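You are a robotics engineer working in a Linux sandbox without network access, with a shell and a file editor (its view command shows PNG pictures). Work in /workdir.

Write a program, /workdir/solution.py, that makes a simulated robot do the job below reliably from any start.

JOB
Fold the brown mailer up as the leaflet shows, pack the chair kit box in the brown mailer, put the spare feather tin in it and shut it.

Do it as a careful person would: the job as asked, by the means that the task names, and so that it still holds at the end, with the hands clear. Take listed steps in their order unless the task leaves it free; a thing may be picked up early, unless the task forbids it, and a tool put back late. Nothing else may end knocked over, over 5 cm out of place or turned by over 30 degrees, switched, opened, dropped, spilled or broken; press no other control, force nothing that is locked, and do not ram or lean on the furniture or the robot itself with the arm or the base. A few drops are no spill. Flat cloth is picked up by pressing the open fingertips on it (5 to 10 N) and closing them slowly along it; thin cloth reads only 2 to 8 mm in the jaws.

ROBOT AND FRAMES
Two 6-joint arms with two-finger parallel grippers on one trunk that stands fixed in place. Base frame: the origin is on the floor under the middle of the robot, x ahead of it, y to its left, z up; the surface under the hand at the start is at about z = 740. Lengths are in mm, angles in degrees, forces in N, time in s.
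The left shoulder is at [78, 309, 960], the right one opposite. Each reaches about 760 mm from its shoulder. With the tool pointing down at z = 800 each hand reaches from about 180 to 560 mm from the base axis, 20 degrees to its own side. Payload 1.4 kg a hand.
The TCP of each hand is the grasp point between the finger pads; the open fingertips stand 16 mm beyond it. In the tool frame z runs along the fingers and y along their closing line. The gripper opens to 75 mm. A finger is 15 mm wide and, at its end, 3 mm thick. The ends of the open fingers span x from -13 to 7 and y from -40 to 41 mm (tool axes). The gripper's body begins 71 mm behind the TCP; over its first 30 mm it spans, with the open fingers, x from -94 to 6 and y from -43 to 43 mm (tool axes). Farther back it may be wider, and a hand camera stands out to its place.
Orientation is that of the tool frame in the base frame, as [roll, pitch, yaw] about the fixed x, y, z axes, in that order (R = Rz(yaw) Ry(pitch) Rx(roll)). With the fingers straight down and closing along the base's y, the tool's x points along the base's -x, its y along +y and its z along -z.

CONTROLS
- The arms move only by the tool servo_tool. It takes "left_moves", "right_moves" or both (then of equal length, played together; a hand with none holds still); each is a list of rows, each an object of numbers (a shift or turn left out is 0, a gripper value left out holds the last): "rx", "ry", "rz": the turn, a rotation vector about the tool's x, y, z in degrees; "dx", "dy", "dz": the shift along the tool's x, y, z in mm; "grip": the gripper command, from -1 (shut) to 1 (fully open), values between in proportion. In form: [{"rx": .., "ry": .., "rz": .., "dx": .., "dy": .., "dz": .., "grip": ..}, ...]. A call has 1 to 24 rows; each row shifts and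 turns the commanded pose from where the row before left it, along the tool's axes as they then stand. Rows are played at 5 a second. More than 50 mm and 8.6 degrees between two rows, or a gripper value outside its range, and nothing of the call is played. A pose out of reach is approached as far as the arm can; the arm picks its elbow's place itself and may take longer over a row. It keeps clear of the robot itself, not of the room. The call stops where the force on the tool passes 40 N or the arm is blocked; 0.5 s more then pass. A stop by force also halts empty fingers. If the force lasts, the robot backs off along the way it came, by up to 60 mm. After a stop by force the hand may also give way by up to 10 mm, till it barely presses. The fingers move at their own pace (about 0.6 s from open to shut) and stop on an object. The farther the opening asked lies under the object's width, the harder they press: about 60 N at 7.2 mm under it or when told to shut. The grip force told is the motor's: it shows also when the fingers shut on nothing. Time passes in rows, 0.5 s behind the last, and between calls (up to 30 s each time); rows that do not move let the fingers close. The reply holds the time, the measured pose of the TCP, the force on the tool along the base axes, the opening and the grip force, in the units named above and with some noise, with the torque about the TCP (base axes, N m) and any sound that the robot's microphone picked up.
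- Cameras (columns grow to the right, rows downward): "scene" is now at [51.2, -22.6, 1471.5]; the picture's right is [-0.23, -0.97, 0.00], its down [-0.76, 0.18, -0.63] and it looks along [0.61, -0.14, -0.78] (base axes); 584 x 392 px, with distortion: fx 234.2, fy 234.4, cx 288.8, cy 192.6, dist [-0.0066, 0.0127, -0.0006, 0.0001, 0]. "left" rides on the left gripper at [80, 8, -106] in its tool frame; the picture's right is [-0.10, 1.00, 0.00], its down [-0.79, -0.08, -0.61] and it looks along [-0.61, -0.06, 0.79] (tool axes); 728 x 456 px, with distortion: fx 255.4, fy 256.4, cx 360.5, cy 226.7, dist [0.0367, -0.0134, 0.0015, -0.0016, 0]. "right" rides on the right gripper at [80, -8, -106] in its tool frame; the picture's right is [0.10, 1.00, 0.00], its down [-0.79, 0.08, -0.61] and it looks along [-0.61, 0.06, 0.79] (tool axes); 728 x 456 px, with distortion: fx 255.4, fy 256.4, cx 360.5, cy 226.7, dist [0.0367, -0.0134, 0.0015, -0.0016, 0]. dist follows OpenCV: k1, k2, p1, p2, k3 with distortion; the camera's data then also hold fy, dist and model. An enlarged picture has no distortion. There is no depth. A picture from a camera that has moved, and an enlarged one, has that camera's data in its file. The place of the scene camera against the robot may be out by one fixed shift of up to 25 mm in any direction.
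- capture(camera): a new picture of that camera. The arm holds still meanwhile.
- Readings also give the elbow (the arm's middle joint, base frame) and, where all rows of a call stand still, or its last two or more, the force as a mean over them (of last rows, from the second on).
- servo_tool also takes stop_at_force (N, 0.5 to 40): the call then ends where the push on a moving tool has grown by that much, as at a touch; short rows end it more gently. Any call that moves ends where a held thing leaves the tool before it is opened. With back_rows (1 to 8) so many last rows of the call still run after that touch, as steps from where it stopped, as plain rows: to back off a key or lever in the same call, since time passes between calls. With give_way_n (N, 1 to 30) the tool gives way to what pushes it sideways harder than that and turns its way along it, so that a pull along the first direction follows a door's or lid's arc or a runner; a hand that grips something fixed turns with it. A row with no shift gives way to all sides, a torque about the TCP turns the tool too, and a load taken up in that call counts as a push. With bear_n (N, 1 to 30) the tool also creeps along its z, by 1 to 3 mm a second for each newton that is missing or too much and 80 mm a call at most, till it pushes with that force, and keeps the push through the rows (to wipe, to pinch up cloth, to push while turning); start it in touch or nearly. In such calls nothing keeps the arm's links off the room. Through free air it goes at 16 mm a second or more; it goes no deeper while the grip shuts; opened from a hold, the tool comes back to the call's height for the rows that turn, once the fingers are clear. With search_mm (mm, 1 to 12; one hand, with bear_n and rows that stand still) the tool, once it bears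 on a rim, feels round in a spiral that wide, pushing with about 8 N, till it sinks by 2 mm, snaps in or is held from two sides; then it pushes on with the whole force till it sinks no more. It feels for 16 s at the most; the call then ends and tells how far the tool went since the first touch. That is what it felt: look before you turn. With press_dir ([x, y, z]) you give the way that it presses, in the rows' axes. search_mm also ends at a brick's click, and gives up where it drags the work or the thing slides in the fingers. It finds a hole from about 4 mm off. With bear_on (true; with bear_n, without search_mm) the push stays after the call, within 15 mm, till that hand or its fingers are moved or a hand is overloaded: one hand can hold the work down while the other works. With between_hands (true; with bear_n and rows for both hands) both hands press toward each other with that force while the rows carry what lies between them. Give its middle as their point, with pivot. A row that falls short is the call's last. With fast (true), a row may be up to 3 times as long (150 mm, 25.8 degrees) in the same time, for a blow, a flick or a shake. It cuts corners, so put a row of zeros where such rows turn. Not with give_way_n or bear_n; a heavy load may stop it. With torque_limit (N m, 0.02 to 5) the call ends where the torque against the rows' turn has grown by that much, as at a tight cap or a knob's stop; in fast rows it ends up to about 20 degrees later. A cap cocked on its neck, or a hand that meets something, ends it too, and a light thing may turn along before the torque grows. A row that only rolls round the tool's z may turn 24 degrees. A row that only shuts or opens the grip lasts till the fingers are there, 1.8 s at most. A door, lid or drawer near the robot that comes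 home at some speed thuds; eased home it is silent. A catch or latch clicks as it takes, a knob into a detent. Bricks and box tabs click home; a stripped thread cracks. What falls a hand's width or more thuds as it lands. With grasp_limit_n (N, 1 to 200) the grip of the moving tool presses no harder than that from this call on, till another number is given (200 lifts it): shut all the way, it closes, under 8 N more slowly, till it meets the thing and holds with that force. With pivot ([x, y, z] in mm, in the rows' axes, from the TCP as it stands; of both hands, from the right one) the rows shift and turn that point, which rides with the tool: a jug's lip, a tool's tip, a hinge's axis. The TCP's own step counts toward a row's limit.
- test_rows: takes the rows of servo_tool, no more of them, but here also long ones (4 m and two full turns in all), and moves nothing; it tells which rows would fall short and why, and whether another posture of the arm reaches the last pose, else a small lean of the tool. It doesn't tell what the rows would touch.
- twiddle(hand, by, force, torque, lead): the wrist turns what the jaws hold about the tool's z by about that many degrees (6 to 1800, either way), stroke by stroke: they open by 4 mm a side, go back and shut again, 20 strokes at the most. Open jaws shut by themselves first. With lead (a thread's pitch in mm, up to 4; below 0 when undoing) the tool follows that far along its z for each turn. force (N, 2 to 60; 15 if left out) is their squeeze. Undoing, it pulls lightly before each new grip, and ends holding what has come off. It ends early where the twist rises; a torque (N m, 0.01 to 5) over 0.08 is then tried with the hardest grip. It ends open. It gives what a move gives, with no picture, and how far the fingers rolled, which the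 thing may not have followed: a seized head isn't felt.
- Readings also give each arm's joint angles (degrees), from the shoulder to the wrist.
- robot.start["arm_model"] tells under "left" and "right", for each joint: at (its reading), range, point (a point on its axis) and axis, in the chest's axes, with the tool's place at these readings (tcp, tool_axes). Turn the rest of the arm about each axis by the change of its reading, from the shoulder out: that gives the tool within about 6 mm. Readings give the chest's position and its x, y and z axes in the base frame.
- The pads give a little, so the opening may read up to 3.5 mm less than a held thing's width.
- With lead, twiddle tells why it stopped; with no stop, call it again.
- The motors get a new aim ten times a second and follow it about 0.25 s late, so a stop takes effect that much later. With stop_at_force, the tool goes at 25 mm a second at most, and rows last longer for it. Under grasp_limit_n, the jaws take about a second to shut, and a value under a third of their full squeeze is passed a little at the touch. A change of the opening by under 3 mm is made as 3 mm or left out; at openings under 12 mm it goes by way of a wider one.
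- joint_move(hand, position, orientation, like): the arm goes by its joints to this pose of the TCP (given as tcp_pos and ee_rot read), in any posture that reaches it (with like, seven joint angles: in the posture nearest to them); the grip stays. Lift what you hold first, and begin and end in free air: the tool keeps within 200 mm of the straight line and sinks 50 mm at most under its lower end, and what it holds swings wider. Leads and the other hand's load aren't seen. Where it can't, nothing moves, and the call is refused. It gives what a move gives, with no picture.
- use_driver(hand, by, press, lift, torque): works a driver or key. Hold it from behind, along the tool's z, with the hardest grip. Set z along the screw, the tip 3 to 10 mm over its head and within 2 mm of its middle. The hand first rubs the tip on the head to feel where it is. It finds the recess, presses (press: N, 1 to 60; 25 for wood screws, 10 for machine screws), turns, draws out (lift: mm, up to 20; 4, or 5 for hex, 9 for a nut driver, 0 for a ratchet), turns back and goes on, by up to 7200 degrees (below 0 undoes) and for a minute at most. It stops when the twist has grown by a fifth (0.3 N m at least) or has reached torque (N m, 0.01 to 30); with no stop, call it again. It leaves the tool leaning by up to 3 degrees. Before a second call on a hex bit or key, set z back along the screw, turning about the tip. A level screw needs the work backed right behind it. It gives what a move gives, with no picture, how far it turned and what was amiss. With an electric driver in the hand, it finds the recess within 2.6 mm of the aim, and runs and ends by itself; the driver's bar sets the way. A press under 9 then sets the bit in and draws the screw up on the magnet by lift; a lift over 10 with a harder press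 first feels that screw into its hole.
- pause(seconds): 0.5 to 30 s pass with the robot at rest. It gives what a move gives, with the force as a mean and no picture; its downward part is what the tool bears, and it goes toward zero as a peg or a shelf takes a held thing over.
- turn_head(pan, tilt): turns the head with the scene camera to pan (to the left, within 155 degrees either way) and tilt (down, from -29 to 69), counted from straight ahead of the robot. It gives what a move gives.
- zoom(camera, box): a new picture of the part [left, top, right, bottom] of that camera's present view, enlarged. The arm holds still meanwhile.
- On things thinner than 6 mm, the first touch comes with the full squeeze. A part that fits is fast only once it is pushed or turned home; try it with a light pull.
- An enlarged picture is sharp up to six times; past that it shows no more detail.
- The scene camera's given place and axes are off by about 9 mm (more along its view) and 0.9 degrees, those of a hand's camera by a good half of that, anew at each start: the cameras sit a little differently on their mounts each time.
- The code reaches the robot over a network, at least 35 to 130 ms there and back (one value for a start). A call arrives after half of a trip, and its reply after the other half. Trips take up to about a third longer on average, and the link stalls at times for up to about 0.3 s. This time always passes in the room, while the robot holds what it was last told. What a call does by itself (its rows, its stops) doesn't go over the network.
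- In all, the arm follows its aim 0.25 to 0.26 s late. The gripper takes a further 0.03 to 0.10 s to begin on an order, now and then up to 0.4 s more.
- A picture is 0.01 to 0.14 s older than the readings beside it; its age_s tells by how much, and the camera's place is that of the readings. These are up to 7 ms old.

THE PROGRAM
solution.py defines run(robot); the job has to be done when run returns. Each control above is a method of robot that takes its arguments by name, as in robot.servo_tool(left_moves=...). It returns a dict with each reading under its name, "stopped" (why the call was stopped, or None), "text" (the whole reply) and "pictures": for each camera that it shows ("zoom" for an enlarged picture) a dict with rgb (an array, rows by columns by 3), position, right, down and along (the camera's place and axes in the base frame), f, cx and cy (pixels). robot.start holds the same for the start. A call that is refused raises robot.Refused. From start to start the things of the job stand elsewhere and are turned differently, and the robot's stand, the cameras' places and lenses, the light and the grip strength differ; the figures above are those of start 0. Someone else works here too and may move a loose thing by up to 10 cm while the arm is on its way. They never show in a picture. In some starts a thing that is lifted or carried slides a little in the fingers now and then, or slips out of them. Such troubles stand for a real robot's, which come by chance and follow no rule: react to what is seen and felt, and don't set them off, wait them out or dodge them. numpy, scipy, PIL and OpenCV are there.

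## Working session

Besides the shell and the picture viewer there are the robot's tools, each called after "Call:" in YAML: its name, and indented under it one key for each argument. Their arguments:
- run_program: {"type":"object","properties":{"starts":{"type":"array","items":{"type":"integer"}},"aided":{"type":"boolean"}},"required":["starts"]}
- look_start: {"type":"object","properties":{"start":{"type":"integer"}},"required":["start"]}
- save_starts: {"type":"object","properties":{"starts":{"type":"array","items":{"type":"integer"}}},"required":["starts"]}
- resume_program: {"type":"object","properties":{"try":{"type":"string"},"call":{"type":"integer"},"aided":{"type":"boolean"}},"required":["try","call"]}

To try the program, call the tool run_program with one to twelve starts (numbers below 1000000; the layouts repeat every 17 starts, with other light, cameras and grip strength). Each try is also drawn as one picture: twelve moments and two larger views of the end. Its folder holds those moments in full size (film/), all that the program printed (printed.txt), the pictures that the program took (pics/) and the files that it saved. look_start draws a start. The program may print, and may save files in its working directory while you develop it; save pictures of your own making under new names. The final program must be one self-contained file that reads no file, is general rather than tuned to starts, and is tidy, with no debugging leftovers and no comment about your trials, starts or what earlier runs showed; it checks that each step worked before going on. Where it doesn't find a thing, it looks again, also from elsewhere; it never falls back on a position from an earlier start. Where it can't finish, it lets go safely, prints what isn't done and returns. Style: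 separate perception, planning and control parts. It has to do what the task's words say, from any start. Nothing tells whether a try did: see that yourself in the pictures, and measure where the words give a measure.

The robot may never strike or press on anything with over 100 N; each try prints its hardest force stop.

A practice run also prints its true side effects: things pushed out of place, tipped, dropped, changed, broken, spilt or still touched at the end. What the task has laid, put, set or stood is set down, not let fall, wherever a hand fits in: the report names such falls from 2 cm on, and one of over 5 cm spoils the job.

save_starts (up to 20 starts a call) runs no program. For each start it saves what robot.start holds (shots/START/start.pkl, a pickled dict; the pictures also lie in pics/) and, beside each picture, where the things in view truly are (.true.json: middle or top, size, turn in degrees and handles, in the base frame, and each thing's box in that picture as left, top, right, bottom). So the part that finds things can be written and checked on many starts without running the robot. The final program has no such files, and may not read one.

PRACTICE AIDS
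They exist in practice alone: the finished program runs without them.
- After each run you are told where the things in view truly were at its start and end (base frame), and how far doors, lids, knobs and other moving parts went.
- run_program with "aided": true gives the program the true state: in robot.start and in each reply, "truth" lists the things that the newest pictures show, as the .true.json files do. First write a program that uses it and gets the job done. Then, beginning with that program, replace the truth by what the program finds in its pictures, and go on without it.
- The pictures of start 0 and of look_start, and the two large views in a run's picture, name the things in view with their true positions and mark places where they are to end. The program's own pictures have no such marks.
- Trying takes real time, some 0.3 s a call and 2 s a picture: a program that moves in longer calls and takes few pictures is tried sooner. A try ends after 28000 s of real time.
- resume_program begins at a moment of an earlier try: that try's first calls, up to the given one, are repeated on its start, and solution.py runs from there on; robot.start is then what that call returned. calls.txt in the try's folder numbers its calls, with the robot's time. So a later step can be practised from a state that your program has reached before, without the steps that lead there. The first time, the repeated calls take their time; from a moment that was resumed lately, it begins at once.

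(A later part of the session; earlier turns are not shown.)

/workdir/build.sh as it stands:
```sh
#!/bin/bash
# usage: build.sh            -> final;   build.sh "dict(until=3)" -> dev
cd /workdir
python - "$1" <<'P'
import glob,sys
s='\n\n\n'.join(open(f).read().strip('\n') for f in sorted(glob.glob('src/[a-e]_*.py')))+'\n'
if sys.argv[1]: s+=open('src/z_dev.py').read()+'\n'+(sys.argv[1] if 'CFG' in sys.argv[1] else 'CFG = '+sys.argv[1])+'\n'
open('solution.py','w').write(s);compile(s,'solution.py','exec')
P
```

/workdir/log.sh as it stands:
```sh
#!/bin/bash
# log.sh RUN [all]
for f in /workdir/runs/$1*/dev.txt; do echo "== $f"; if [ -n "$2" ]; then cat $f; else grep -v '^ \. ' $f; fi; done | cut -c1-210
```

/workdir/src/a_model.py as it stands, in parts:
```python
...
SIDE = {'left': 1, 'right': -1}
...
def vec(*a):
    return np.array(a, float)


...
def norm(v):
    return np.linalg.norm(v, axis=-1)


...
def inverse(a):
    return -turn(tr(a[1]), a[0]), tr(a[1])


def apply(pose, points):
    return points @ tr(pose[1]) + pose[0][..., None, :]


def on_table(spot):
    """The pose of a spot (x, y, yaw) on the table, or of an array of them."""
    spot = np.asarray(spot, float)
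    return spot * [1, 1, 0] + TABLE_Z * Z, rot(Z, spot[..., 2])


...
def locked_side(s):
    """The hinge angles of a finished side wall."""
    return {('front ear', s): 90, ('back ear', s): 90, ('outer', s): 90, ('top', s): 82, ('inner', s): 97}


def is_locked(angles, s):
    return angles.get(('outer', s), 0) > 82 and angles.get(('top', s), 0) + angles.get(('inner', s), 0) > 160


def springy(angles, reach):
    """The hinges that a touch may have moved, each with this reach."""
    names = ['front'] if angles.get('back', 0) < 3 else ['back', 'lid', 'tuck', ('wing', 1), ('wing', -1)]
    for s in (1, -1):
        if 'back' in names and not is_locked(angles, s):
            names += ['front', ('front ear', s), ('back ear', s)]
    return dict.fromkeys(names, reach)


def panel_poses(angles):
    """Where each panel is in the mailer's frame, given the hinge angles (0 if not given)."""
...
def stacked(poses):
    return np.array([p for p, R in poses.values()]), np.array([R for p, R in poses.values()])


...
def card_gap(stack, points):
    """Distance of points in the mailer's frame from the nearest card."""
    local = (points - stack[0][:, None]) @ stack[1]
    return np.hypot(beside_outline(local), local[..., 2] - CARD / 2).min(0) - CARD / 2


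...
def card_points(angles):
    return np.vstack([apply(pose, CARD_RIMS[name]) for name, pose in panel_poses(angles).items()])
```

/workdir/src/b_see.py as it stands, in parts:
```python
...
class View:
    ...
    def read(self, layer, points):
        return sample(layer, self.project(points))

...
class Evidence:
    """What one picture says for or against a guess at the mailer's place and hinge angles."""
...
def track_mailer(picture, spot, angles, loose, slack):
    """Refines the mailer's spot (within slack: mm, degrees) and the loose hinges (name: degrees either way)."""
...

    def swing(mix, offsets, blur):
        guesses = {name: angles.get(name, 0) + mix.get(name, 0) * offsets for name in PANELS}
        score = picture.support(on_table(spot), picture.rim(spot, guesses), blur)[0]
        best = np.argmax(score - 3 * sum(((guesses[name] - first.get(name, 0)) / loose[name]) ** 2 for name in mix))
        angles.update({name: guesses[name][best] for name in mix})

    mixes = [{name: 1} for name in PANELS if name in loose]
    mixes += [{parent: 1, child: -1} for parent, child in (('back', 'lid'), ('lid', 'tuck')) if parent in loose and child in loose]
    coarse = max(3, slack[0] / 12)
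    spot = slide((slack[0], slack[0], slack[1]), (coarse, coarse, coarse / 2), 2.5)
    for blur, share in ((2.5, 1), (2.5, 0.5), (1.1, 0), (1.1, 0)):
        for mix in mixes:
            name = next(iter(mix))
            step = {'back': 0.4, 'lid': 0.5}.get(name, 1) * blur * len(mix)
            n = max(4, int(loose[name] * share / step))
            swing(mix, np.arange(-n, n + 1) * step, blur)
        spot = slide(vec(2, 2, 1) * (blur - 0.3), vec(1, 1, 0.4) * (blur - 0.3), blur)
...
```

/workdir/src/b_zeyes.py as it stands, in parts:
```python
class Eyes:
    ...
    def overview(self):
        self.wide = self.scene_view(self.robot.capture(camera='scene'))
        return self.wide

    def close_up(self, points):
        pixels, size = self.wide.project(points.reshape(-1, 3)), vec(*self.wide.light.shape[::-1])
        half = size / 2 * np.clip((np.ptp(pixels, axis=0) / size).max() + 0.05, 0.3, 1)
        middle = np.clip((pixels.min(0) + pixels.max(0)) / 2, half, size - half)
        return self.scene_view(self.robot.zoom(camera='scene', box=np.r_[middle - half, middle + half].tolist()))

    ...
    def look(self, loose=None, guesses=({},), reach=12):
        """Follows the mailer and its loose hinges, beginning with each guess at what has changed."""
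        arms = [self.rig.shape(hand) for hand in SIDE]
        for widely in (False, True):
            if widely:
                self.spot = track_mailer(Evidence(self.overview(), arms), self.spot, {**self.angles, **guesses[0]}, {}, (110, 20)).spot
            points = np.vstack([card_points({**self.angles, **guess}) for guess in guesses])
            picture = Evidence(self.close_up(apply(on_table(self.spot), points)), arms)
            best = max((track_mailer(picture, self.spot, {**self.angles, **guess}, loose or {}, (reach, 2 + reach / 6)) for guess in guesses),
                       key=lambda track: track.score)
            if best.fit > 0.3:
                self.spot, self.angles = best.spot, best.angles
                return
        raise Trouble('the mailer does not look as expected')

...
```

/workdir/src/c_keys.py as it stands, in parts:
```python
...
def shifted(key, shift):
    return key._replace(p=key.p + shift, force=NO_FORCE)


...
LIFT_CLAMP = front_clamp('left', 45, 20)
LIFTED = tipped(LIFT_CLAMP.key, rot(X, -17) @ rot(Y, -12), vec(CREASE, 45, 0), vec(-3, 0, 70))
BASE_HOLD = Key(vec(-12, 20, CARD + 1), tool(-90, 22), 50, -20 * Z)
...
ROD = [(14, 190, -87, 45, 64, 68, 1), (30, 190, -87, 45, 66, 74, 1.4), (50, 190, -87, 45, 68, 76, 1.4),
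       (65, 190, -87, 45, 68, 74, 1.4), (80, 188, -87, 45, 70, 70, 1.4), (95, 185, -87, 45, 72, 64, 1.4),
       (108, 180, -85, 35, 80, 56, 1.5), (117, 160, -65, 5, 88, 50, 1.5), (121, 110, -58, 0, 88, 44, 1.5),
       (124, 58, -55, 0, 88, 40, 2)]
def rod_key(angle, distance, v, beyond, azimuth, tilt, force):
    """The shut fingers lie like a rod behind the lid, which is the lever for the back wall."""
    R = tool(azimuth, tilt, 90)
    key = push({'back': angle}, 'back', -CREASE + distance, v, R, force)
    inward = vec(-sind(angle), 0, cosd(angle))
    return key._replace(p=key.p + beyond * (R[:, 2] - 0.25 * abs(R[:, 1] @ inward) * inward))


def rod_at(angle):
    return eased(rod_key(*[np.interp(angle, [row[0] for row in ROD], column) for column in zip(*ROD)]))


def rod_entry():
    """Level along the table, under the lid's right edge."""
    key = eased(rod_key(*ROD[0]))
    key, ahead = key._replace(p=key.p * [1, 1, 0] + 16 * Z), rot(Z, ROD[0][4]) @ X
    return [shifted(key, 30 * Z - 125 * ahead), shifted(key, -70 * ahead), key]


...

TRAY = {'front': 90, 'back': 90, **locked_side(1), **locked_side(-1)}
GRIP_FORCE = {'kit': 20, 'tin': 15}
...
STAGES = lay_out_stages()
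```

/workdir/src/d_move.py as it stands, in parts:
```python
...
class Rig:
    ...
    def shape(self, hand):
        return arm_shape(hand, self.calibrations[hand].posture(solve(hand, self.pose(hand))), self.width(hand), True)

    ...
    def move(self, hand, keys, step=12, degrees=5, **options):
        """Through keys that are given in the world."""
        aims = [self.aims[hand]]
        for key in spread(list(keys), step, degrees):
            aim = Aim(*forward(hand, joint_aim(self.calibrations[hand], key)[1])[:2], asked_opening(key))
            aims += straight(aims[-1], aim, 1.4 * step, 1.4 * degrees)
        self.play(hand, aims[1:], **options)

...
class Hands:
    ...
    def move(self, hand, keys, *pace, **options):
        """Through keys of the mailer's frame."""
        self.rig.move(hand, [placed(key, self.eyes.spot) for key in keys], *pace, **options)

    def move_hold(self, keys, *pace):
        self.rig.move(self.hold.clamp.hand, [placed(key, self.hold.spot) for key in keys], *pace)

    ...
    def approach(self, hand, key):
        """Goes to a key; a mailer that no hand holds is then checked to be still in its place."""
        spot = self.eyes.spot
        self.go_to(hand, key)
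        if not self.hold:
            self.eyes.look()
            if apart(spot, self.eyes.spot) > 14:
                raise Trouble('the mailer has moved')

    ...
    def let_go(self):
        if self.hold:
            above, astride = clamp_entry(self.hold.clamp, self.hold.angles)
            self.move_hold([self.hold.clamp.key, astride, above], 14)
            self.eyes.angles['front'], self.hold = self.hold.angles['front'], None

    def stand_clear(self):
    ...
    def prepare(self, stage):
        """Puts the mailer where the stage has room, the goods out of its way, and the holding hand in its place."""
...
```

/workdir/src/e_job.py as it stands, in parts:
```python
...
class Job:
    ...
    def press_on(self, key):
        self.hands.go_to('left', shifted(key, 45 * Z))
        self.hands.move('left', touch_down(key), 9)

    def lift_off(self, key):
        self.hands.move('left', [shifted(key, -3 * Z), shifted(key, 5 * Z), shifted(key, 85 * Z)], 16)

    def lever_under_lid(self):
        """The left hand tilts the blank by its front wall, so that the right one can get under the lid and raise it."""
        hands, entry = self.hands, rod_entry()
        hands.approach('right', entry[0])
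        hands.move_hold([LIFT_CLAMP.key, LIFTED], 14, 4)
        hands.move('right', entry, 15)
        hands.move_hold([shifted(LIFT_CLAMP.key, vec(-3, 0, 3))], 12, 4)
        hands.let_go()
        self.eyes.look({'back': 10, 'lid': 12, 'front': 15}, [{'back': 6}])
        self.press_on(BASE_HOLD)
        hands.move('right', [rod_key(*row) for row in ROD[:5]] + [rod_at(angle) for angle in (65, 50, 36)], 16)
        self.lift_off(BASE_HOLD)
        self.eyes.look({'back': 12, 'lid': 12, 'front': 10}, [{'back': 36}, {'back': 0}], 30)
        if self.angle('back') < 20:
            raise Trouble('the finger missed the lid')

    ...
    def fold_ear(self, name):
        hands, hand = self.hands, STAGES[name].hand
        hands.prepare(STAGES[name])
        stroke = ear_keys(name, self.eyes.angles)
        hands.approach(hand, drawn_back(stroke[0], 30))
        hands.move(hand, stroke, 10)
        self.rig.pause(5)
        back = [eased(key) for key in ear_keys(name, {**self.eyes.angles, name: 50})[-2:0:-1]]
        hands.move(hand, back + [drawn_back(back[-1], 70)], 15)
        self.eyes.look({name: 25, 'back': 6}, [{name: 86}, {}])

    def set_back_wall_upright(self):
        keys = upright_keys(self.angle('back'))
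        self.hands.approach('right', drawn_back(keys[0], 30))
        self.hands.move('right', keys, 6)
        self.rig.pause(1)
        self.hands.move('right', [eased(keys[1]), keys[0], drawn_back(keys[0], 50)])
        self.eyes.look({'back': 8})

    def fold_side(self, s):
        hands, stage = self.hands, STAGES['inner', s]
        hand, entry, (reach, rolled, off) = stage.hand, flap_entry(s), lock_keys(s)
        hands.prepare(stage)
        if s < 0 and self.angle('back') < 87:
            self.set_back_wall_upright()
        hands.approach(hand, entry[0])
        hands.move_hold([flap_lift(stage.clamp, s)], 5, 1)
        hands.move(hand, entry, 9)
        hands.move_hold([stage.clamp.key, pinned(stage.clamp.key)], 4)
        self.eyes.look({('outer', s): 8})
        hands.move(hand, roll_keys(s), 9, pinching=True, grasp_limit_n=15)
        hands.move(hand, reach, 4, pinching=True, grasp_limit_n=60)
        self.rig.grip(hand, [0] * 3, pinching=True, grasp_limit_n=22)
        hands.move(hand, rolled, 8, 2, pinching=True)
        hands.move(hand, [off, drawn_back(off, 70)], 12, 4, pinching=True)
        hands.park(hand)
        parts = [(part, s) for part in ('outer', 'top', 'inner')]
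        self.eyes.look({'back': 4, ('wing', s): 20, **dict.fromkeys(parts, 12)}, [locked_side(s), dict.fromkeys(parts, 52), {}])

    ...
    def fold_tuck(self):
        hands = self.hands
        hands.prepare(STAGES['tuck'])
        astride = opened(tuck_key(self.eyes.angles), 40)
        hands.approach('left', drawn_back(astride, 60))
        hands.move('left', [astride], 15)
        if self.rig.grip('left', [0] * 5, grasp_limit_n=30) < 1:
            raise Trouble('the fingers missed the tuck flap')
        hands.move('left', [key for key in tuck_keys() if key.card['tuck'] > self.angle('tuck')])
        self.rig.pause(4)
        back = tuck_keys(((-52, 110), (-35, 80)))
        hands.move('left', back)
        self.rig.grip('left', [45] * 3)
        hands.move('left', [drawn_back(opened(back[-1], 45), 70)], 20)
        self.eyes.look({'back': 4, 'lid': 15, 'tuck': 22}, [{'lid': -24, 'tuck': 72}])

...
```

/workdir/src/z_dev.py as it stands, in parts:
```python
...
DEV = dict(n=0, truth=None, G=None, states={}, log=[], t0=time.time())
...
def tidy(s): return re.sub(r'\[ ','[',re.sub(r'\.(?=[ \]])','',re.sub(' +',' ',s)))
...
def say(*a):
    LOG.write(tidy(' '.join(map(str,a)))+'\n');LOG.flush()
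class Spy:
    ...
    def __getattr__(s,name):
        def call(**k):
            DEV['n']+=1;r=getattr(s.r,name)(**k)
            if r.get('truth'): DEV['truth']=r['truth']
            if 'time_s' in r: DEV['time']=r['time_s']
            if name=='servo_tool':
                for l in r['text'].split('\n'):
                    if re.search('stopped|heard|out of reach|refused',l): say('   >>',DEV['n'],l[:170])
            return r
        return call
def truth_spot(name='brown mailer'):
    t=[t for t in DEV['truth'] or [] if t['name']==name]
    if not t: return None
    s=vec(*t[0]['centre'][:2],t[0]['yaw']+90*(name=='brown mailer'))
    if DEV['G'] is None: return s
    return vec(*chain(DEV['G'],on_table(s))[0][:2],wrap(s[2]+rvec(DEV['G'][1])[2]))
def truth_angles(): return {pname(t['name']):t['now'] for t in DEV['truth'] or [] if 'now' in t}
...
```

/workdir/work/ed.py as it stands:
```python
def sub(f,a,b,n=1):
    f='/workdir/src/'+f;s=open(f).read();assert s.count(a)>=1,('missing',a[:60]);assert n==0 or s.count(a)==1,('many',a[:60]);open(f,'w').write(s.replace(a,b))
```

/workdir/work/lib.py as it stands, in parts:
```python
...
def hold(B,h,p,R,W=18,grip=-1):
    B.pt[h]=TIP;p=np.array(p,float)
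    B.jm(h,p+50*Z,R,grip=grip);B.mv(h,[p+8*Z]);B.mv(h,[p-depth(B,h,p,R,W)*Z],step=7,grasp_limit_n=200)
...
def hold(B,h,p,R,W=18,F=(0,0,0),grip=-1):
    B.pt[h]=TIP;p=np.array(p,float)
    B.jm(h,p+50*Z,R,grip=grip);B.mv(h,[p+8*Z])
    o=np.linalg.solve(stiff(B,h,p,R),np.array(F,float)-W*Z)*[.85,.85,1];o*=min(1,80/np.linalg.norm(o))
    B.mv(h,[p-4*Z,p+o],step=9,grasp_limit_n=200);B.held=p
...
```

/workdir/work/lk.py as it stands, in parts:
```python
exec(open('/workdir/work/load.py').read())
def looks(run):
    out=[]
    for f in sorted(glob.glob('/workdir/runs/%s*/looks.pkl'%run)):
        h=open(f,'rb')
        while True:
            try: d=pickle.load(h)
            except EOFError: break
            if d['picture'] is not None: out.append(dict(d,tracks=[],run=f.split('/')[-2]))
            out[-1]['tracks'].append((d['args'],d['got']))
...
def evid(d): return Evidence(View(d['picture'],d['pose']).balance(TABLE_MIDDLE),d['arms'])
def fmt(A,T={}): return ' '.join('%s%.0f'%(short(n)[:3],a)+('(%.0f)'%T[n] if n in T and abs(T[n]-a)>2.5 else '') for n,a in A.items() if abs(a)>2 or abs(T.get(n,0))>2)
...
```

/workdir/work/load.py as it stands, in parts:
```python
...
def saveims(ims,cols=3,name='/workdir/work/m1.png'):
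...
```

View /workdir/work/m1.png

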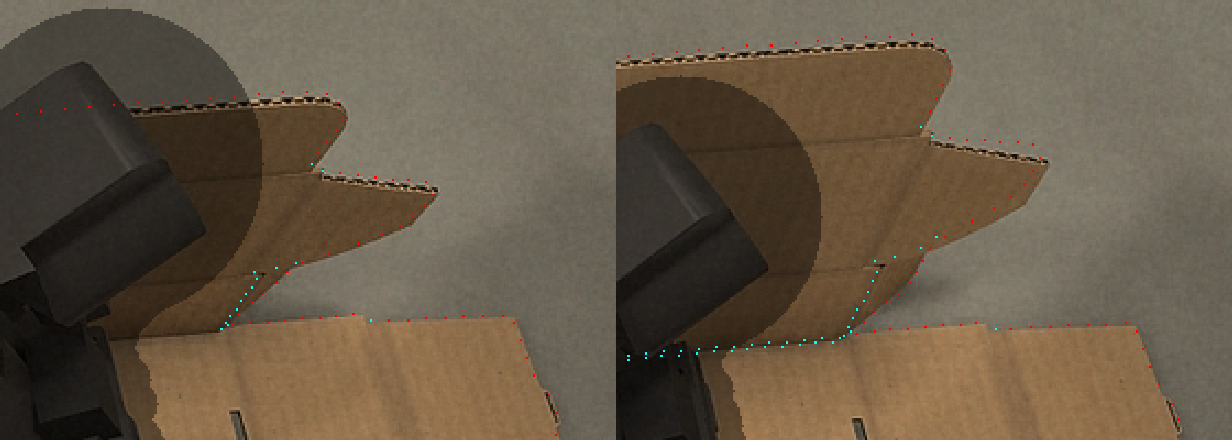

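```bash
cd /workdir; python - <<'E'
exec(open('work/ed.py').read())
sub('b_see.py',"""    mixes += [{parent: 1, child: -1} for parent, child in (('back', 'lid'), ('lid', 'tuck')) if parent in loose and child in loose]
""","""    mixes += [{parent: 1, child: ratio} for parent, child, ratio in (('back', 'lid', -1.4), ('back', 'lid', -1), ('lid', 'tuck', -1))
              if parent in loose and child in loose]
""")
sub('a_model.py',"""    names = ['front'] if angles.get('back', 0) < 3 else ['back', 'lid', 'tuck', ('wing', 1), ('wing', -1)]
    for s in (1, -1):
        if 'back' in names and not is_locked(angles, s):
            names += ['front', ('front ear', s), ('back ear', s)]
    return dict.fromkeys(names, reach)
""","""    if angles.get('back', 0) < 3:
        return {'front': reach}
    names = ['back', ('wing', 1), ('wing', -1)]
    for s in (1, -1):
        if not is_locked(angles, s):
            names += ['front', ('front ear', s), ('back ear', s)]
    creased = angles.get('tuck', 0) > 10 or abs(angles.get('lid', 0)) > 8
    return {**dict.fromkeys(names, reach), **dict.fromkeys(('lid', 'tuck'), reach if creased else reach / 5)}
""")
sub('b_zeyes.py',"""        arms = [self.rig.shape(hand) for hand in SIDE]
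        for widely in (False, True):
            if widely:
                self.spot = track_mailer(Evidence(self.overview(), arms), self.spot, {**self.angles, **guesses[0]}, {}, (110, 20)).spot
            points = np.vstack([card_points({**self.angles, **guess}) for guess in guesses])
            picture = Evidence(self.close_up(apply(on_table(self.spot), points)), arms)
            best = max((track_mailer(picture, self.spot, {**self.angles, **guess}, loose or {}, (reach, 2 + reach / 6)) for guess in guesses),
                       key=lambda track: track.score)
""","""        arms, shapes = [self.rig.shape(hand) for hand in SIDE], [{**self.angles, **guess} for guess in guesses]
        loose = {**{name: 8 for name, reach in springy(shapes[0], 8).items() if name in ('back', 'lid') and reach == 8}, **(loose or {})}
        for widely in (False, True):
            spot = track_mailer(Evidence(self.overview(), arms), self.spot, shapes[0], {}, (110, 20)).spot if widely else self.spot
            picture = Evidence(self.close_up(apply(on_table(spot), np.vstack([card_points(shape) for shape in shapes]))), arms)
            best = max((track_mailer(picture, spot, shape, loose, (reach, 2 + reach / 6)) for shape in shapes), key=lambda track: track.score)
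""")
sub('e_job.py',"self.eyes.look({'back': 10, 'lid': 12, 'front': 15}, [{'back': 6}])","self.eyes.look({'back': 10, 'front': 15}, [{'back': 4}], 20)")
sub('e_job.py',"self.eyes.look({'back': 12, 'lid': 12, 'front': 10}, [{'back': 36}, {'back': 0}], 30)","self.eyes.look({'back': 12, 'front': 10}, [{'back': 36}, {'back': 0}], 30)")
sub('e_job.py',"self.eyes.look({name: 25, 'back': 6},","self.eyes.look({name: 25},")
sub('e_job.py',"self.eyes.look({'back': 8})","self.eyes.look()")
sub('e_job.py',"self.eyes.look({'back': 4, ('wing', s): 20,","self.eyes.look({('wing', s): 20,")
sub('e_job.py',"self.eyes.look({'back': 4, 'lid': 15,","self.eyes.look({'lid': 15,")
E
cd work; cat > t3.py <<'E'
exec(open('lk.py').read())
for d in looks('097'):
    if d['n']!=147: continue
    ev=evid(d)
    for a,g in d['tracks']:
        t=track_mailer(ev,a[0],a[1],springy(a[1],18),a[3]);print('%.0f %.2f'%t[:2],fmt(t.angles))
E
timeout 100 python t3.py; cd ..; ./build.sh "dict(resume=('093_start19',114),fails=0,until=10)"
```

```text
224 0.60 fro58 bac98 lid-3 lbe-37 rbe-35 rw-3
227 0.60 fro56 bac97 lbe-35 rbe-32
84 0.21 fro57 bac48 lid-8 lbe-36 rbe-40 lw-15
```

Call:
resume_program:
  try: "093_start19"
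  call: 114
  aided: true

```text
start 19: the program ran to its end; ended at 552 s after 112 calls; force stops 0; side effects: none; picture: runs/098_start19/film.png
truly, at the start (base frame, mm): brown mailer middle [306.0, -139.0, 741.0], turned -99.0 degrees; chair kit box middle [374.0, 238.0, 751.0], turned 49.0 degrees; brown mailer inside top [310.0, -140.0, 743.0], turned -99.0 degrees; spare feather tin middle [234.0, 107.0, 749.0], turned 80.0 degrees; brown mailer left inner wall middle [338.0, 65.0, 741.0], turned to 0.0 degrees (shut 90.0, open 0.0); brown mailer left wall top middle [332.0, 31.0, 741.0], turned to 0.0 degrees (shut 90.0, open 0.0); brown mailer left outer wall middle [327.0, -5.0, 741.0], turned to 0.0 degrees (shut 90.0, open 0.0); brown mailer left front ear middle [243.0, -5.0, 741.0], turned to -0.0 degrees (shut 90.0, open 0.0); brown mailer left back ear middle [406.0, -31.0, 741.0], turned to 0.0 degrees (shut 90.0, open 0.0); brown mailer front wall middle [223.0, -126.0, 741.0], turned to -0.0 degrees (shut 90.0, open 0.0); brown mailer back wall middle [389.0, -152.0, 741.0], turned to -0.0 degrees (shut 90.0, open 0.0); brown mailer right outer wall middle [285.0, -273.0, 741.0], turned to -0.0 degrees (shut 90.0, open 0.0); brown mailer right front ear middle [206.0, -247.0, 742.0], turned to 0.0 degrees (shut 90.0, open 0.0); brown mailer left lid wing middle [488.0, -50.0, 741.0], turned to 0.0 degrees (shut 90.0, open 0.0); mailer leaflet middle [580.0, 190.0, 873.0], turned -92.0 degrees; brown mailer right back ear middle [369.0, -273.0, 742.0], turned to 0.0 degrees (shut 90.0, open 0.0)
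truly, at the end (base frame, mm): brown mailer middle [353.0, -141.0, 741.0], turned -84.0 degrees; chair kit box middle [374.0, 238.0, 751.0], turned 49.0 degrees; brown mailer inside top [357.0, -140.0, 743.0], turned -84.0 degrees; spare feather tin middle [234.0, 107.0, 749.0], turned 80.0 degrees; brown mailer left inner wall middle [331.0, 65.0, 742.0], turned to 0.0 degrees (shut 90.0, open 0.0); brown mailer left wall top middle [334.0, 30.0, 742.0], turned to 0.7 degrees (shut 90.0, open 0.0); brown mailer left outer wall middle [338.0, -6.0, 742.0], turned to 0.1 degrees (shut 90.0, open 0.0); brown mailer left front ear middle [313.0, -45.0, 773.0], turned to 90.0 degrees (shut 90.0, open 0.0); brown mailer left lid wing middle [390.0, -20.0, 856.0], turned to 0.1 degrees (shut 90.0, open 0.0); brown mailer left back ear middle [404.0, -16.0, 773.0], turned to -35.1 degrees (shut 90.0, open 0.0); brown mailer front wall middle [301.0, -146.0, 774.0], turned to 89.9 degrees (shut 90.0, open 0.0); brown mailer lid middle [403.0, -136.0, 856.0], turned to 0.5 degrees (shut 90.0, open 0.0); brown mailer back wall middle [404.0, -135.0, 774.0], turned to 90.5 degrees (shut 90.0, open 0.0); brown mailer tuck flap middle [401.0, -136.0, 935.0], turned to 0.4 degrees (shut 90.0, open 0.0); mailer leaflet middle [568.0, 195.0, 873.0], turned -95.0 degrees; brown mailer right lid wing middle [415.0, -251.0, 856.0], turned to 0.1 degrees (shut 90.0, open 0.0)
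truly, parts that move: brown mailer left inner wall turns from 90 (shut) to 0 (open) degrees: 0 at the start, 0 to 0.2 on the way, 0 at the end; brown mailer left wall top turns from 90 (shut) to 0 (open) degrees: 0 at the start, -0.1 to 1.2 on the way, 0.7 at the end; brown mailer left outer wall turns from 90 (shut) to 0 (open) degrees: 0 at the start, -0.1 to 2.7 on the way, 0.1 at the end; brown mailer left front ear turns from 90 (shut) to 0 (open) degrees: -0 at the start, -0 to 153.9 on the way, 90 at the end; brown mailer left back ear turns from 90 (shut) to 0 (open) degrees: 0 at the start, -72.3 to 0.8 on the way, -35.1 at the end; brown mailer front wall turns from 90 (shut) to 0 (open) degrees: -0 at the start, -0 to 94.3 on the way, 89.9 at the end; brown mailer back wall turns from 90 (shut) to 0 (open) degrees: -0 at the start, -0 to 160.8 on the way, 90.5 at the end; brown mailer right outer wall turns from 90 (shut) to 0 (open) degrees: -0 at the start, -0 to 90.4 on the way, 89.6 at the end
3 4 5 6 7 7 7 8 GAVE UP trouble the tin is not where it was
[372 -131 7] e[1.8 1.2 0.6] fr69(90) ba93(90) li-3(0) tu4(0) lfe90 lbe-37 rfe90? rbe90? ro89? rt84? ri97? rw6(0)
```

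```bash
cd /workdir; ./log.sh 098 all | sed -n '/STEP 4/,$p' | cut -c1-170
```

```text
STEP 4 fold the right front ear in call 149 t=330.6 real 118
 take 149 ('left', 'front', 62, 26, 0)
  150 approach l 21 tip [-73 60 230] lead [2 -1 -3] 0.2 F [-2 7 -4] w 72.2
  151 approach l 4 tip [-69 61 91] lead [1 1 -4] 0.3 F [2 -5 1] w 72.2
 look 152 0.61:114 [340 -151 8] e[0.3 0.5 -0.3] fr56 ba96 tu2 lbe-35 rbe-34?
  153 take l 23 tip [-51 56 38] lead [-0 6 -6] 1.3 F [-2 2 0] w 2.5
  154 take l 8 tip [-51 56 37] lead [-1 6 -5] 1.2 F [-1 1 0] w 2.3
  155 take l 5 tip [-51 56 36] lead [-7 26 -28] 5.6 F [-2 4 7] w 2.3
 look 156 0.55:145 [343 -154 8] e[1.2 0.5 -0.7] fr90 ba89 tu2 lbe-35 rbe-34?
 carry 156 [372 -135 2]
  157 carry l 10 tip [-18 80 36] lead [-7 23 -28] 5.3 F [1 -3 9] w 2.3
 look 158 0.53:159 [369 -135 2] e[1 0.7 -0.1] fr90 ba89 tu2 lfe-2(0) lbe-35 rfe-2 rbe-34?
  159 approach r 9 tip [-76 -149 52] lead [-1 0 1] 0.4 F [1 -1 -1] w 0.0
  160 fold_ear r 17 tip [-29 -73 20] lead [-11 5 0] 2.0 F [2 -4 -1] w 0.0
  162 fold_ear r 11 tip [-33 -157 79] lead [0 -4 0] 0.6 F [2 -1 -3] w 0.0
 look 163 0.54:161/0.52:153 [370 -134 3] e[-0.2 0.4 0.1] fr90 ba88 tu2? lfe-2(0) lbe-35 rfe88 rbe-34
STEP 5 fold the right back ear in call 163 t=373.0 real 166
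  164 approach r 14 tip [121 -131 92] lead [-2 -0 -1] 0.4 F [-7 1 -0] w 0.0
  165 approach r 2 tip [94 -126 47] lead [-1 -1 -3] 0.4 F [-11 3 2] w 0.0
  166 fold_ear r 23 tip [34 -72 20] lead [0 -1 1] 0.6 F [-0 -1 3] w 0.0
  168 fold_ear r 13 tip [19 -172 60] lead [-1 -2 0] 0.1 F [-1 1 -0] w 0.0
 look 169 0.51:170/0.50:158 [370 -134 3] e[-0.2 0.4 -0.2] fr90 ba81 tu2? lfe-2(0) lbe-35 rfe88 rbe90
STEP 6 lock the right wall call 169 t=393.3 real 192
  170 approach r 5 tip [170 -119 173] lead [-4 -1 -1] 0.9 F [6 -2 1] w 0.0
  171 approach r 3 tip [90 -105 69] lead [-2 -1 -3] 0.4 F [-3 1 2] w 0.0
  172 set_back_wall_upright r 10 tip [55 -87 48] lead [-11 -1 3] 2.4 F [8 -2 -2] w 0.0
  174 set_back_wall_upright r 9 tip [92 -117 82] lead [-0 -1 -1] 0.3 F [-3 1 0] w 0.0
 look 175 0.53:147 [369 -135 2] e[0.2 -0.3 0.2] fr90 ba93 tu2? lfe-2(0) lbe-35 rfe88? rbe90
  176 approach r 6 tip [-9 -261 22] lead [1 -1 2] 0.5 F [-1 2 -0] w 0.0
  177 fold_side l 7 tip [-53 69 47] lead [1 -1 3] 0.7 F [1 -1 -1] w 2.3
  178 fold_side r 7 tip [-9 -220 6] lead [1 -1 3] 0.3 F [0 -1 -1] w 0.0
  179 fold_side l 10 tip [-51 64 36] lead [-10 18 -28] 4.7 F [1 -0 10] w 2.3
 look 180 0.43:121 [373 -130 3] e[0.9 0 -0.1] fr90 ba92 tu2? lfe-2(0) lbe-35 rfe88 rbe90? ro1(4) rt0(3) ri0(3)
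  182 fold_side r 39 tip [-9 -94 41] lead [-5 3 -4] 1.0 F [-4 -4 5] w 22.1
  183 fold_side r 14 tip [5 -101 16] lead [-3 0 -1] 0.6 F [-0 1 3] w 9.2
  184 fold_side r 3 tip [5 -101 16] lead [-3 0 -1] 0.6 F [-1 1 3] w 8.5
 >> 185 heard: click
  185 fold_side r 13 tip [7 -106 14] lead [-4 -5 -1] 2.6 F [-1 -4 4] w 25.8
  186 fold_side r 10 tip [-42 -98 86] lead [-2 -0 0] 0.2 F [3 -1 -4] w 39.8
  187 park r 9 tip [-150 -371 242] lead [-1 -2 -1] 0.1 F [-3 5 -5] w 39.8
 look 188 0.38:113/0.06:17/0.03:10 [374 -127 3] e[0.7 1.2 -0.5] fr90 ba92 tu2? lfe-2(0) lbe-35 rfe90? rbe90? ro89 rt84 ri97
STEP 7 fold the left front ear in call 188 t=437.4 real 254
 take 188 ('right', 'side', -6, 34, 0)
  189 let_go l 24 tip [-72 61 84] lead [1 -2 3] 0.6 F [-0 0 -2] w 71.8
  190 park l 2 tip [-70 89 147] lead [1 -0 3] 0.4 F [-0 -1 -1] w 71.8
  191 park l 19 tip [-115 665 244] lead [-0 -0 0] 0.4 F [0 -1 -3] w 71.8
 look 192 0.39:161 [375 -128 4] e[2.1 1.4 -0.2] fr68(90) ba93? tu2 lbe-35? rfe90? rbe90 ro89 rt84 ri97 rw3(0)
 good 193 kit [388 245 49] 0.93 e[1.4 -1.6 -0.7]
 good 193 tin [250 113 0] 0.81 e[1.7 -0.8 -0 ]
  194 approach r 9 tip [-39 -99 86] lead [-3 -1 0] 0.4 F [2 -0 0] w 39.8
 look 195 0.46:136 [375 -129 4] e[2.1 0.6 -0.2] fr68(90) ba93 tu2 lbe-35 rfe90? rbe90 ro89 rt84 ri97 rw3(0)
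  196 take r 16 tip [-4 -99 32] lead [-2 -1 -0] 0.1 F [-1 -1 -0] w 8.7
  197 take r 8 tip [-4 -99 32] lead [-2 -1 -0] 0.1 F [0 0 -0] w 8.7
  198 take r 4 tip [-5 -98 31] lead [-23 -6 -16] 4.6 F [-1 -2 10] w 8.7
 look 199 0.43:121 [376 -128 4] e[2.9 0 0.1] fr68(90) ba93 tu2 lbe-35 rfe90? rbe90 ro89 rt84 ri97 rw3(0)
  200 approach l 19 tip [-91 136 55] lead [-3 -1 -2] 0.7 F [1 1 0] w 0.0
  201 fold_ear l 23 tip [-57 84 35] lead [3 -11 7] 3.8 F [-5 4 -0] w 0.0
  203 fold_ear l 12 tip [-36 173 84] lead [-1 0 1] 0.3 F [1 -2 -4] w 0.0
 look 204 0.39:113/0.41:117 [383 -134 -0] e[1.2 0.9 -0.1] fr68(90) ba93 tu2? lfe-1(33) lbe-35? rfe90? rbe90 ro89 rt84 ri97 rw3(0)
STEP 7 fold the left front ear in call 204 t=482.4 real 301
 take 204 ('right', 'side', -6, 34, 0)
  205 park l 24 tip [-165 662 242] lead [-1 -0 2] 0.2 F [-5 -5 -4] w 0.0
 carry 205 [377 -136 4]
  206 carry r 6 tip [-4 -97 31] lead [-23 -6 -16] 4.9 F [-3 -0 10] w 8.7
 look 207 0.37:103 [372 -131 8] e[3.8 0.1 0.9] fr68(90) ba93 tu4(0) lfe-2(33) lbe-34 lw2 rfe90? rbe90 ro89 rt84 ri97 rw3(0)
  208 approach l 19 tip [-96 132 114] lead [-0 1 -2] 0.4 F [2 -6 -1] w 0.0
  209 approach l 2 tip [-94 132 57] lead [-1 1 -5] 0.7 F [-1 4 3] w 0.0
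  210 fold_ear l 23 tip [-60 90 29] lead [7 -17 13] 5.5 F [-3 5 1] w 0.0
  212 fold_ear l 12 tip [-36 173 85] lead [-1 0 0] 0.2 F [1 -3 -4] w 0.0
 look 213 0.36:94/0.38:98 [379 -135 5] e[2.6 -0.6 0.2] fr68(90) ba93 tu4? lfe2(35) lbe-34? lw2 rfe90? rbe90 ro89 rt84 ri97 rw3(0)
STEP 7 fold the left front ear in call 213 t=512.2 real 345
  214 approach l 9 tip [-93 134 114] lead [-1 -0 -1] 0.4 F [-0 3 -0] w 0.0
  215 approach l 2 tip [-93 133 55] lead [-1 1 -2] 0.4 F [-1 1 2] w 0.0
  216 fold_ear l 23 tip [-42 77 43] lead [-11 -4 -1] 2.5 F [-0 2 4] w 0.0
  218 fold_ear l 12 tip [-35 175 85] lead [-1 -1 -0] 0.2 F [1 -2 -3] w 0.0
 look 219 0.35:92/0.34:88 [376 -135 6] e[2.6 0.4 0.7] fr68(90) ba93 tu4? lfe89 lbe-34? lw2 rfe90? rbe90 ro89 rt84 ri97 rw3(0)
STEP 8 fold the left back ear in call 219 t=531.0 real 374
 set_aside 219 tin
  220 let_go r 17 tip [-43 -95 85] lead [-3 -1 1] 0.2 F [3 0 -2] w 39.8
  221 park l 24 tip [-80 678 243] lead [1 -0 0] 0.2 F [-1 -1 -2] w 0.0
  222 park r 9 tip [-176 -354 242] lead [-2 -3 -1] 0.3 F [-2 5 -4] w 39.8
 look 223 0.34:142 [372 -131 7] e[1.8 1.2 0.6] fr69(90) ba93? li-3(0) tu4(0) lfe90? lbe-37? rfe90? rbe90 ro89 rt84 ri97 rw6(0)
 good 224 kit [388 245 49] 0.93 e[1.4 -1.6 -0.7]
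 good 224 tin [250 113 0] 0.81 e[1.7 -0.8 -0 ]
  225 pick_up l 19 tip [-89 260 79] lead [-1 -2 -3] 0.3 F [-1 3 2] w 74.8
 good 226 tin [247 113 0] 0.34 e[-0.8 -0.8 -0 ]
TROUBLE 226 the tin is not where it was ['prepare', 'g', 'set_aside', 'pick_up']
GAVE UP trouble the tin is not where it was
END 226 551.8 real 396
```

View /workdir/runs/098_start19/film.png

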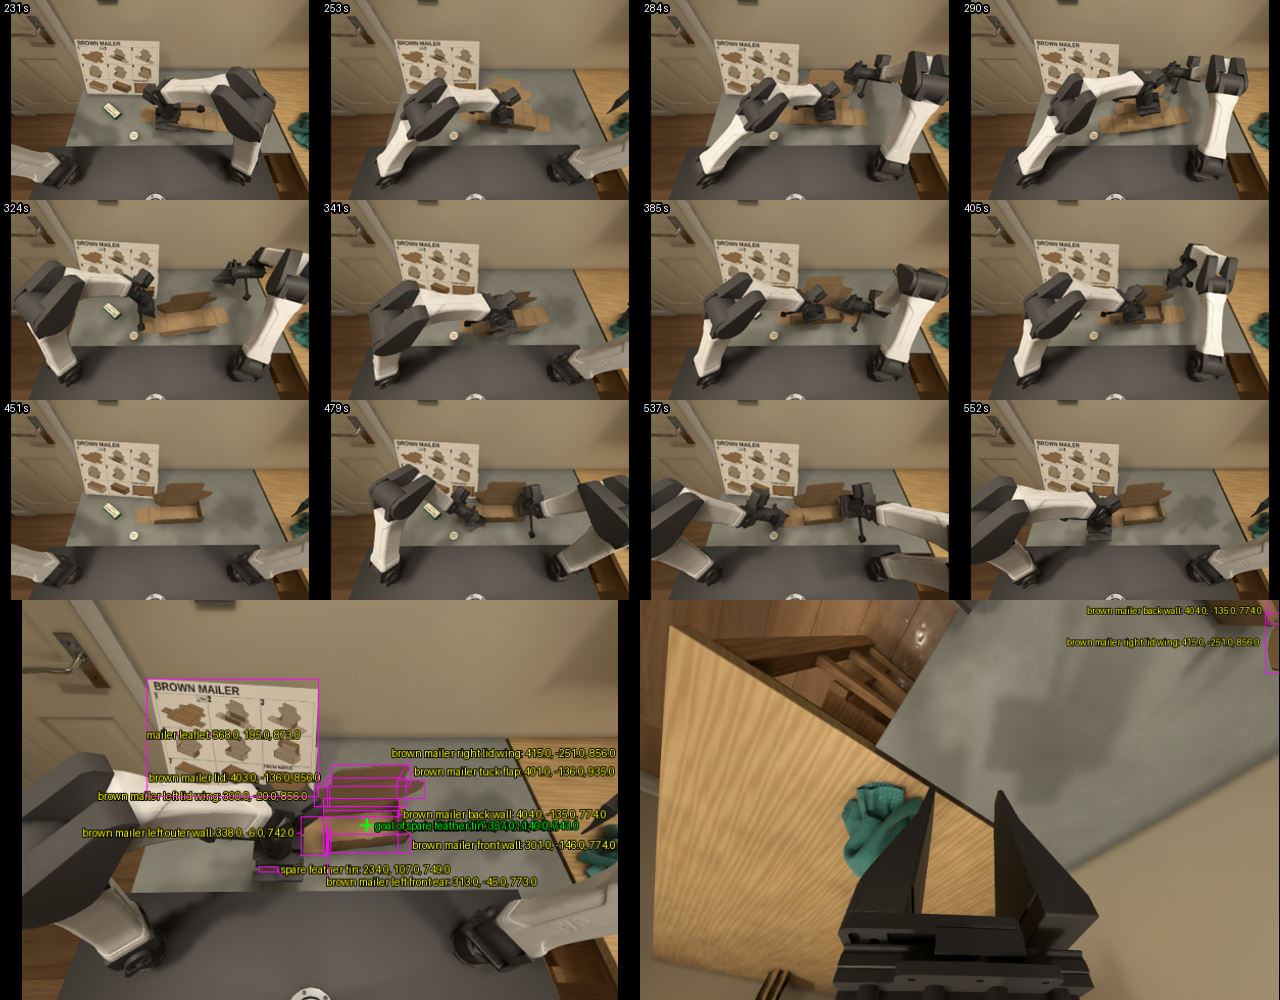

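```bash
cd /workdir; python - <<'E'
exec(open('work/ed.py').read())
sub('z_dev.py',"""            if r.get('truth'): DEV['truth']=r['truth']
""","""            if r.get('truth'):
                DEV['truth']=r['truth']
                for t in r['truth']:
                    if 'brown' not in t['name'] and 'centre' in t:
                        c=vec(*t['centre']);o=DEV.setdefault(t['name'],c)
                        if norm(c-o)>1.6: say('   MOVED',DEV['n'],t['name'],o,c-o);DEV[t['name']]=c
""")
sub('d_move.py',"""            self.eyes.angles['front'], self.hold = self.hold.angles['front'], None
""","""            if not any(is_locked(self.eyes.angles, s) for s in (1, -1)):
                self.eyes.angles['front'] = self.hold.angles['front']
            self.hold = None
""")
sub('a_model.py',"""    names = ['back', ('wing', 1), ('wing', -1)]
    for s in (1, -1):
        if not is_locked(angles, s):
            names += ['front', ('front ear', s), ('back ear', s)]
""","""    open_sides = [s for s in (1, -1) if not is_locked(angles, s)]
    names = [('wing', 1), ('wing', -1), *product(('front ear', 'back ear'), open_sides)] + ['front', 'back'] * (len(open_sides) == 2)
""")
sub('a_model.py',"""    \"\"\"The hinge angles of a finished side wall.\"\"\"
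    return {('front ear', s): 90,""","""    \"\"\"The hinge angles that a finished side wall holds fast.\"\"\"
    return {'front': 90, 'back': 90, ('front ear', s): 90,""")
sub('c_keys.py',"TRAY = {'front': 90, 'back': 90, **locked_side(1)","TRAY = {**locked_side(1)")
sub('b_zeyes.py',"""        loose = {**{name: 8 for name, reach in springy(shapes[0], 8).items() if name in ('back', 'lid') and reach == 8}, **(loose or {})}
""","""        loose = {**{name: slack for name, slack in springy(shapes[0], 8).items() if name in ('back', 'lid')}, **(loose or {})}
""")
E
sed -n 212,238p src/b_see.py; ls runs/098_start19/pics | tail -4; cat runs/098_start19/calls.txt | sed -n '115,150p' | tr '\n' ';'
```

```text
SIZES = {'kit': KIT_SIZE, 'tin': TIN_SIZE}
LABELS = {'kit': edge_samples(mirrored([(-49, 19.5), (49, 19.5)]), 11),
          'tin': edge_samples([(20.5 * cosd(a), 20.5 * sind(a)) for a in range(0, 360, 18)], 11)}


def spot_good(view, name, area, floor=0.0, ignore=None):
    """The spot of the kit box or the tin within an area (two corners), by the cream label on its top, and how well it fits."""
    (points, normals), yaws = LABELS[name], np.arange(-90, 90, 5) if name == 'kit' else np.zeros(1)
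    for cell, gap in ((2.5, 3.5), (0.5, 1.5)):
        n, best = int(62 / cell), (-np.inf, None)
        xs, ys = (np.arange(low - n * cell, high + n * cell, cell) for low, high in zip(*area))
        places = grid(xs, ys, TABLE_Z + floor + SIZES[name][2])
        plan = np.where(ignore(places) if ignore else False, np.nan, view.read(view.pale, places))
        windows = np.lib.stride_tricks.sliding_window_view(plan, (len(xs) - 2 * n, len(ys) - 2 * n))
        for yaw in yaws:
            inner, outer = (np.round((points + k * normals) @ rot(Z, yaw).T / cell).astype(int).T + n for k in (-gap, gap))
            contrast = np.nan_to_num(windows[inner[0], inner[1]] - windows[outer[0], outer[1]])
            fit = np.sort(np.tanh(contrast / 0.4), 0)[:len(points) * 2 // 3].mean(0)
            i, j = np.unravel_index(fit.argmax(), fit.shape)
            if fit[i, j] > best[0]:
                best = fit[i, j], vec(xs[n + i], ys[n + j], yaw)
        fit, spot = best
        area, yaws = (spot[:2] - 5, spot[:2] + 5), spot[2] + (np.arange(-5, 6) if name == 'kit' else np.zeros(1))
    return spot, fit


# ---------------------------------------------------------------- the mailer while it is folded
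268_zoom.json
268_zoom.png
270_left.json
270_left.png
115 236.0 s servo_tool;116 236.1 s zoom;117 236.6 s zoom;118 241.8 s servo_tool;119 241.9 s zoom;120 253.0 s servo_tool;121 256.0 s servo_tool;122 257.6 s servo_tool;123 257.7 s zoom;124 261.3 s servo_tool;125 263.5 s servo_tool;126 266.3 s servo_tool;127 267.7 s servo_tool;128 272.1 s servo_tool;129 272.2 s zoom;130 273.8 s servo_tool;131 274.9 s servo_tool;132 278.6 s servo_tool;133 284.0 s servo_tool;134 286.0 s servo_tool;135 288.8 s servo_tool;136 288.9 s zoom;137 289.9 s capture;138 290.4 s zoom;139 294.6 s servo_tool;140 297.6 s servo_tool;141 303.0 s servo_tool;142 305.8 s servo_tool;143 308.4 s servo_tool;144 316.0 s pause;145 321.3 s servo_tool;146 323.9 s servo_tool;147 327.5 s servo_tool;148 330.6 s servo_tool;149 330.6 s zoom;150 339.9 s servo_tool;
```

View /workdir/runs/098_start19/pics/270_left.png

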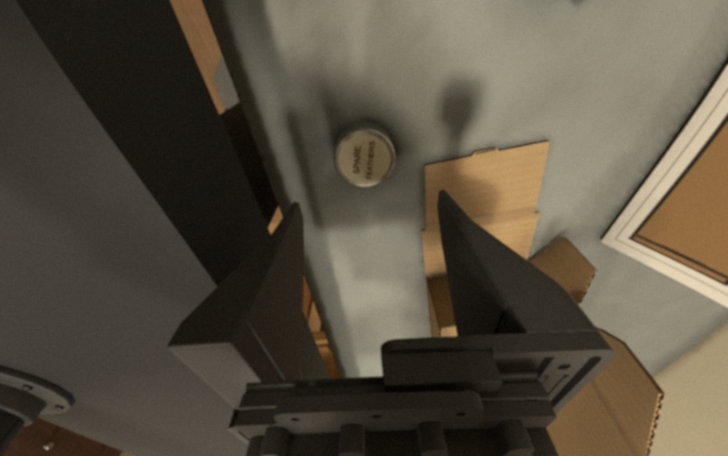

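```bash
cd /workdir/work; ../log.sh 098 all | sed -n '14,32p' | cut -c1-150; cat > t3.py <<'E'
exec(open('lk.py').read())
ims=[]
for d in looks('098'):
    if d['n'] in (123,129,136,149): ims.append(np.asarray(d['picture']['rgb'])[...,:3])
saveims(ims,2)
E
timeout 100 python t3.py
```

```text
  124 approach r 11 tip [207 -162 45] lead [-4 1 1] 0.3 F [-2 1 3] w 31.7
  125 lever_under_lid l 8 tip [-64 56 96] lead [1 -2 4] 1.3 F [4 -3 -0] w 2.3
  126 lever_under_lid r 11 tip [257 -49 19] lead [0 -0 -3] 0.2 F [-1 -0 1] w 0.0
  127 lever_under_lid l 4 tip [-55 46 36] lead [-2 -1 -1] 1.0 F [-3 4 0] w 2.3
  128 let_go l 19 tip [-64 46 84] lead [1 -1 3] 0.5 F [4 -4 -2] w 56.6
 look 129 0.48:96 [359 -148 -4] e[1.3 -2.9 -0.3] fr70 ba8(2) li0
  130 press_on l 2 tip [-71 43 143] lead [1 -1 4] 0.3 F [-0 1 -2] w 49.7
  131 press_on l 3 tip [-14 21 49] lead [2 -1 0] 0.2 F [-4 5 1] w 49.7
  132 press_on l 14 tip [-13 21 1] lead [-41 62 -79] 14.7 F [1 -1 23] w 49.7
  134 lever_under_lid r 31 tip [231 -48 90] lead [0 1 -0] 0.2 F [-3 -0 1] w 0.0
  135 lift_off l 11 tip [-13 20 85] lead [1 -0 4] 0.5 F [-0 0 -1] w 49.7
 look 138 0.29:74/-0.03:-8/0.34:94/0.48:136/0.44:123 [341 -151 8] e[1.1 -0.5 -0.3] fr73 ba24
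  139 press_on l 13 tip [-2 158 47] lead [2 0 1] 0.4 F [5 -3 -2] w 0.0
  140 press_on l 12 tip [-1 159 1] lead [-29 56 -53] 13.8 F [0 3 23] w 0.0
  142 fold_back_wall r 35 tip [23 -53 58] lead [-7 -2 -8] 2.1 F [-3 -0 4] w 0.0
  143 fold_back_wall r 10 tip [2 -53 37] lead [-26 -9 -42] 8.2 F [2 -10 24] w 0.0
  145 fold_back_wall r 23 tip [103 -125 194] lead [-0 -2 -2] 0.2 F [-3 5 0] w 0.0
  146 lift_off l 10 tip [-2 158 86] lead [2 -0 2] 1.0 F [-3 3 -0] w 0.0
  147 park l 15 tip [-19 691 241] lead [-1 -1 3] 0.5 F [-2 -3 -3] w 0.0
```

View /workdir/work/m1.png

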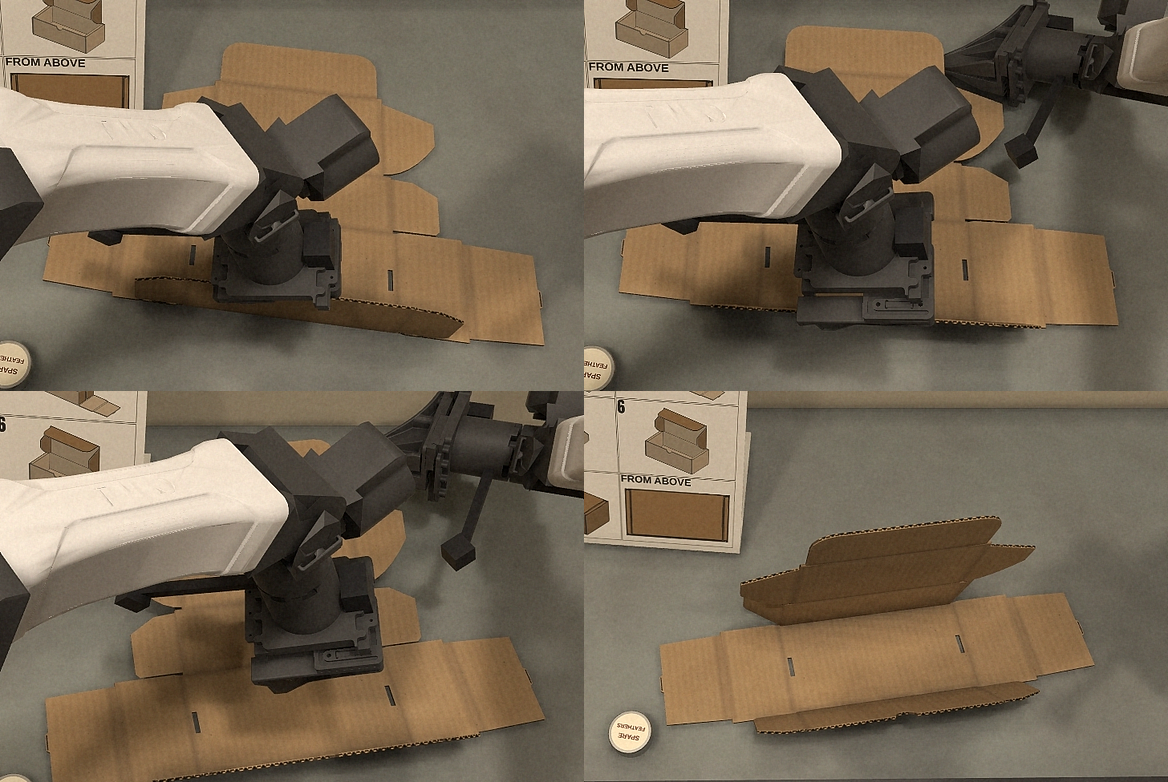

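```bash
cd /workdir; cat > work/x1.py <<'E'
def tell(job,tag):
    job.eyes.overview();say(tag,truth_spot(),'back',truth_angles().get('back'),'lid',truth_angles().get('lid'),'front',truth_angles().get('front'))
def test(job):
    self=job;hands, entry = self.hands, rod_entry();hands.prepare(STAGES['back'])
    hands.approach('right', entry[0])
    hands.move_hold([LIFT_CLAMP.key, LIFTED], 14, 4);tell(job,'lifted')
    hands.move('right', entry, 15);tell(job,'under')
    hands.move_hold([shifted(LIFT_CLAMP.key, vec(-3, 0, 3))], 12, 4);tell(job,'down')
    hands.let_go()
    self.eyes.look({'back': 10, 'front': 15}, [{'back': 4}], 20)
    self.press_on(BASE_HOLD);tell(job,'pressed')
    for row in ROD[:5]:
        hands.move('right', [rod_key(*row)], 16);tell(job,row[0])
        c=job.rig.shape('left');say('gap',(card_gap(stacked(panel_poses({'back':truth_angles().get('back',row[0])})),apply(inverse(on_table(truth_spot())),c[0][-17:]))-c[1][-17:]).min())
    for a in (65,50,36): hands.move('right', [rod_at(a)], 16);tell(job,a)
    self.lift_off(BASE_HOLD);tell(job,'off')
CFG=dict(resume=('093_start19',114),test=test)
E
./build.sh "$(cat work/x1.py)"
```

```text
(no output)
```

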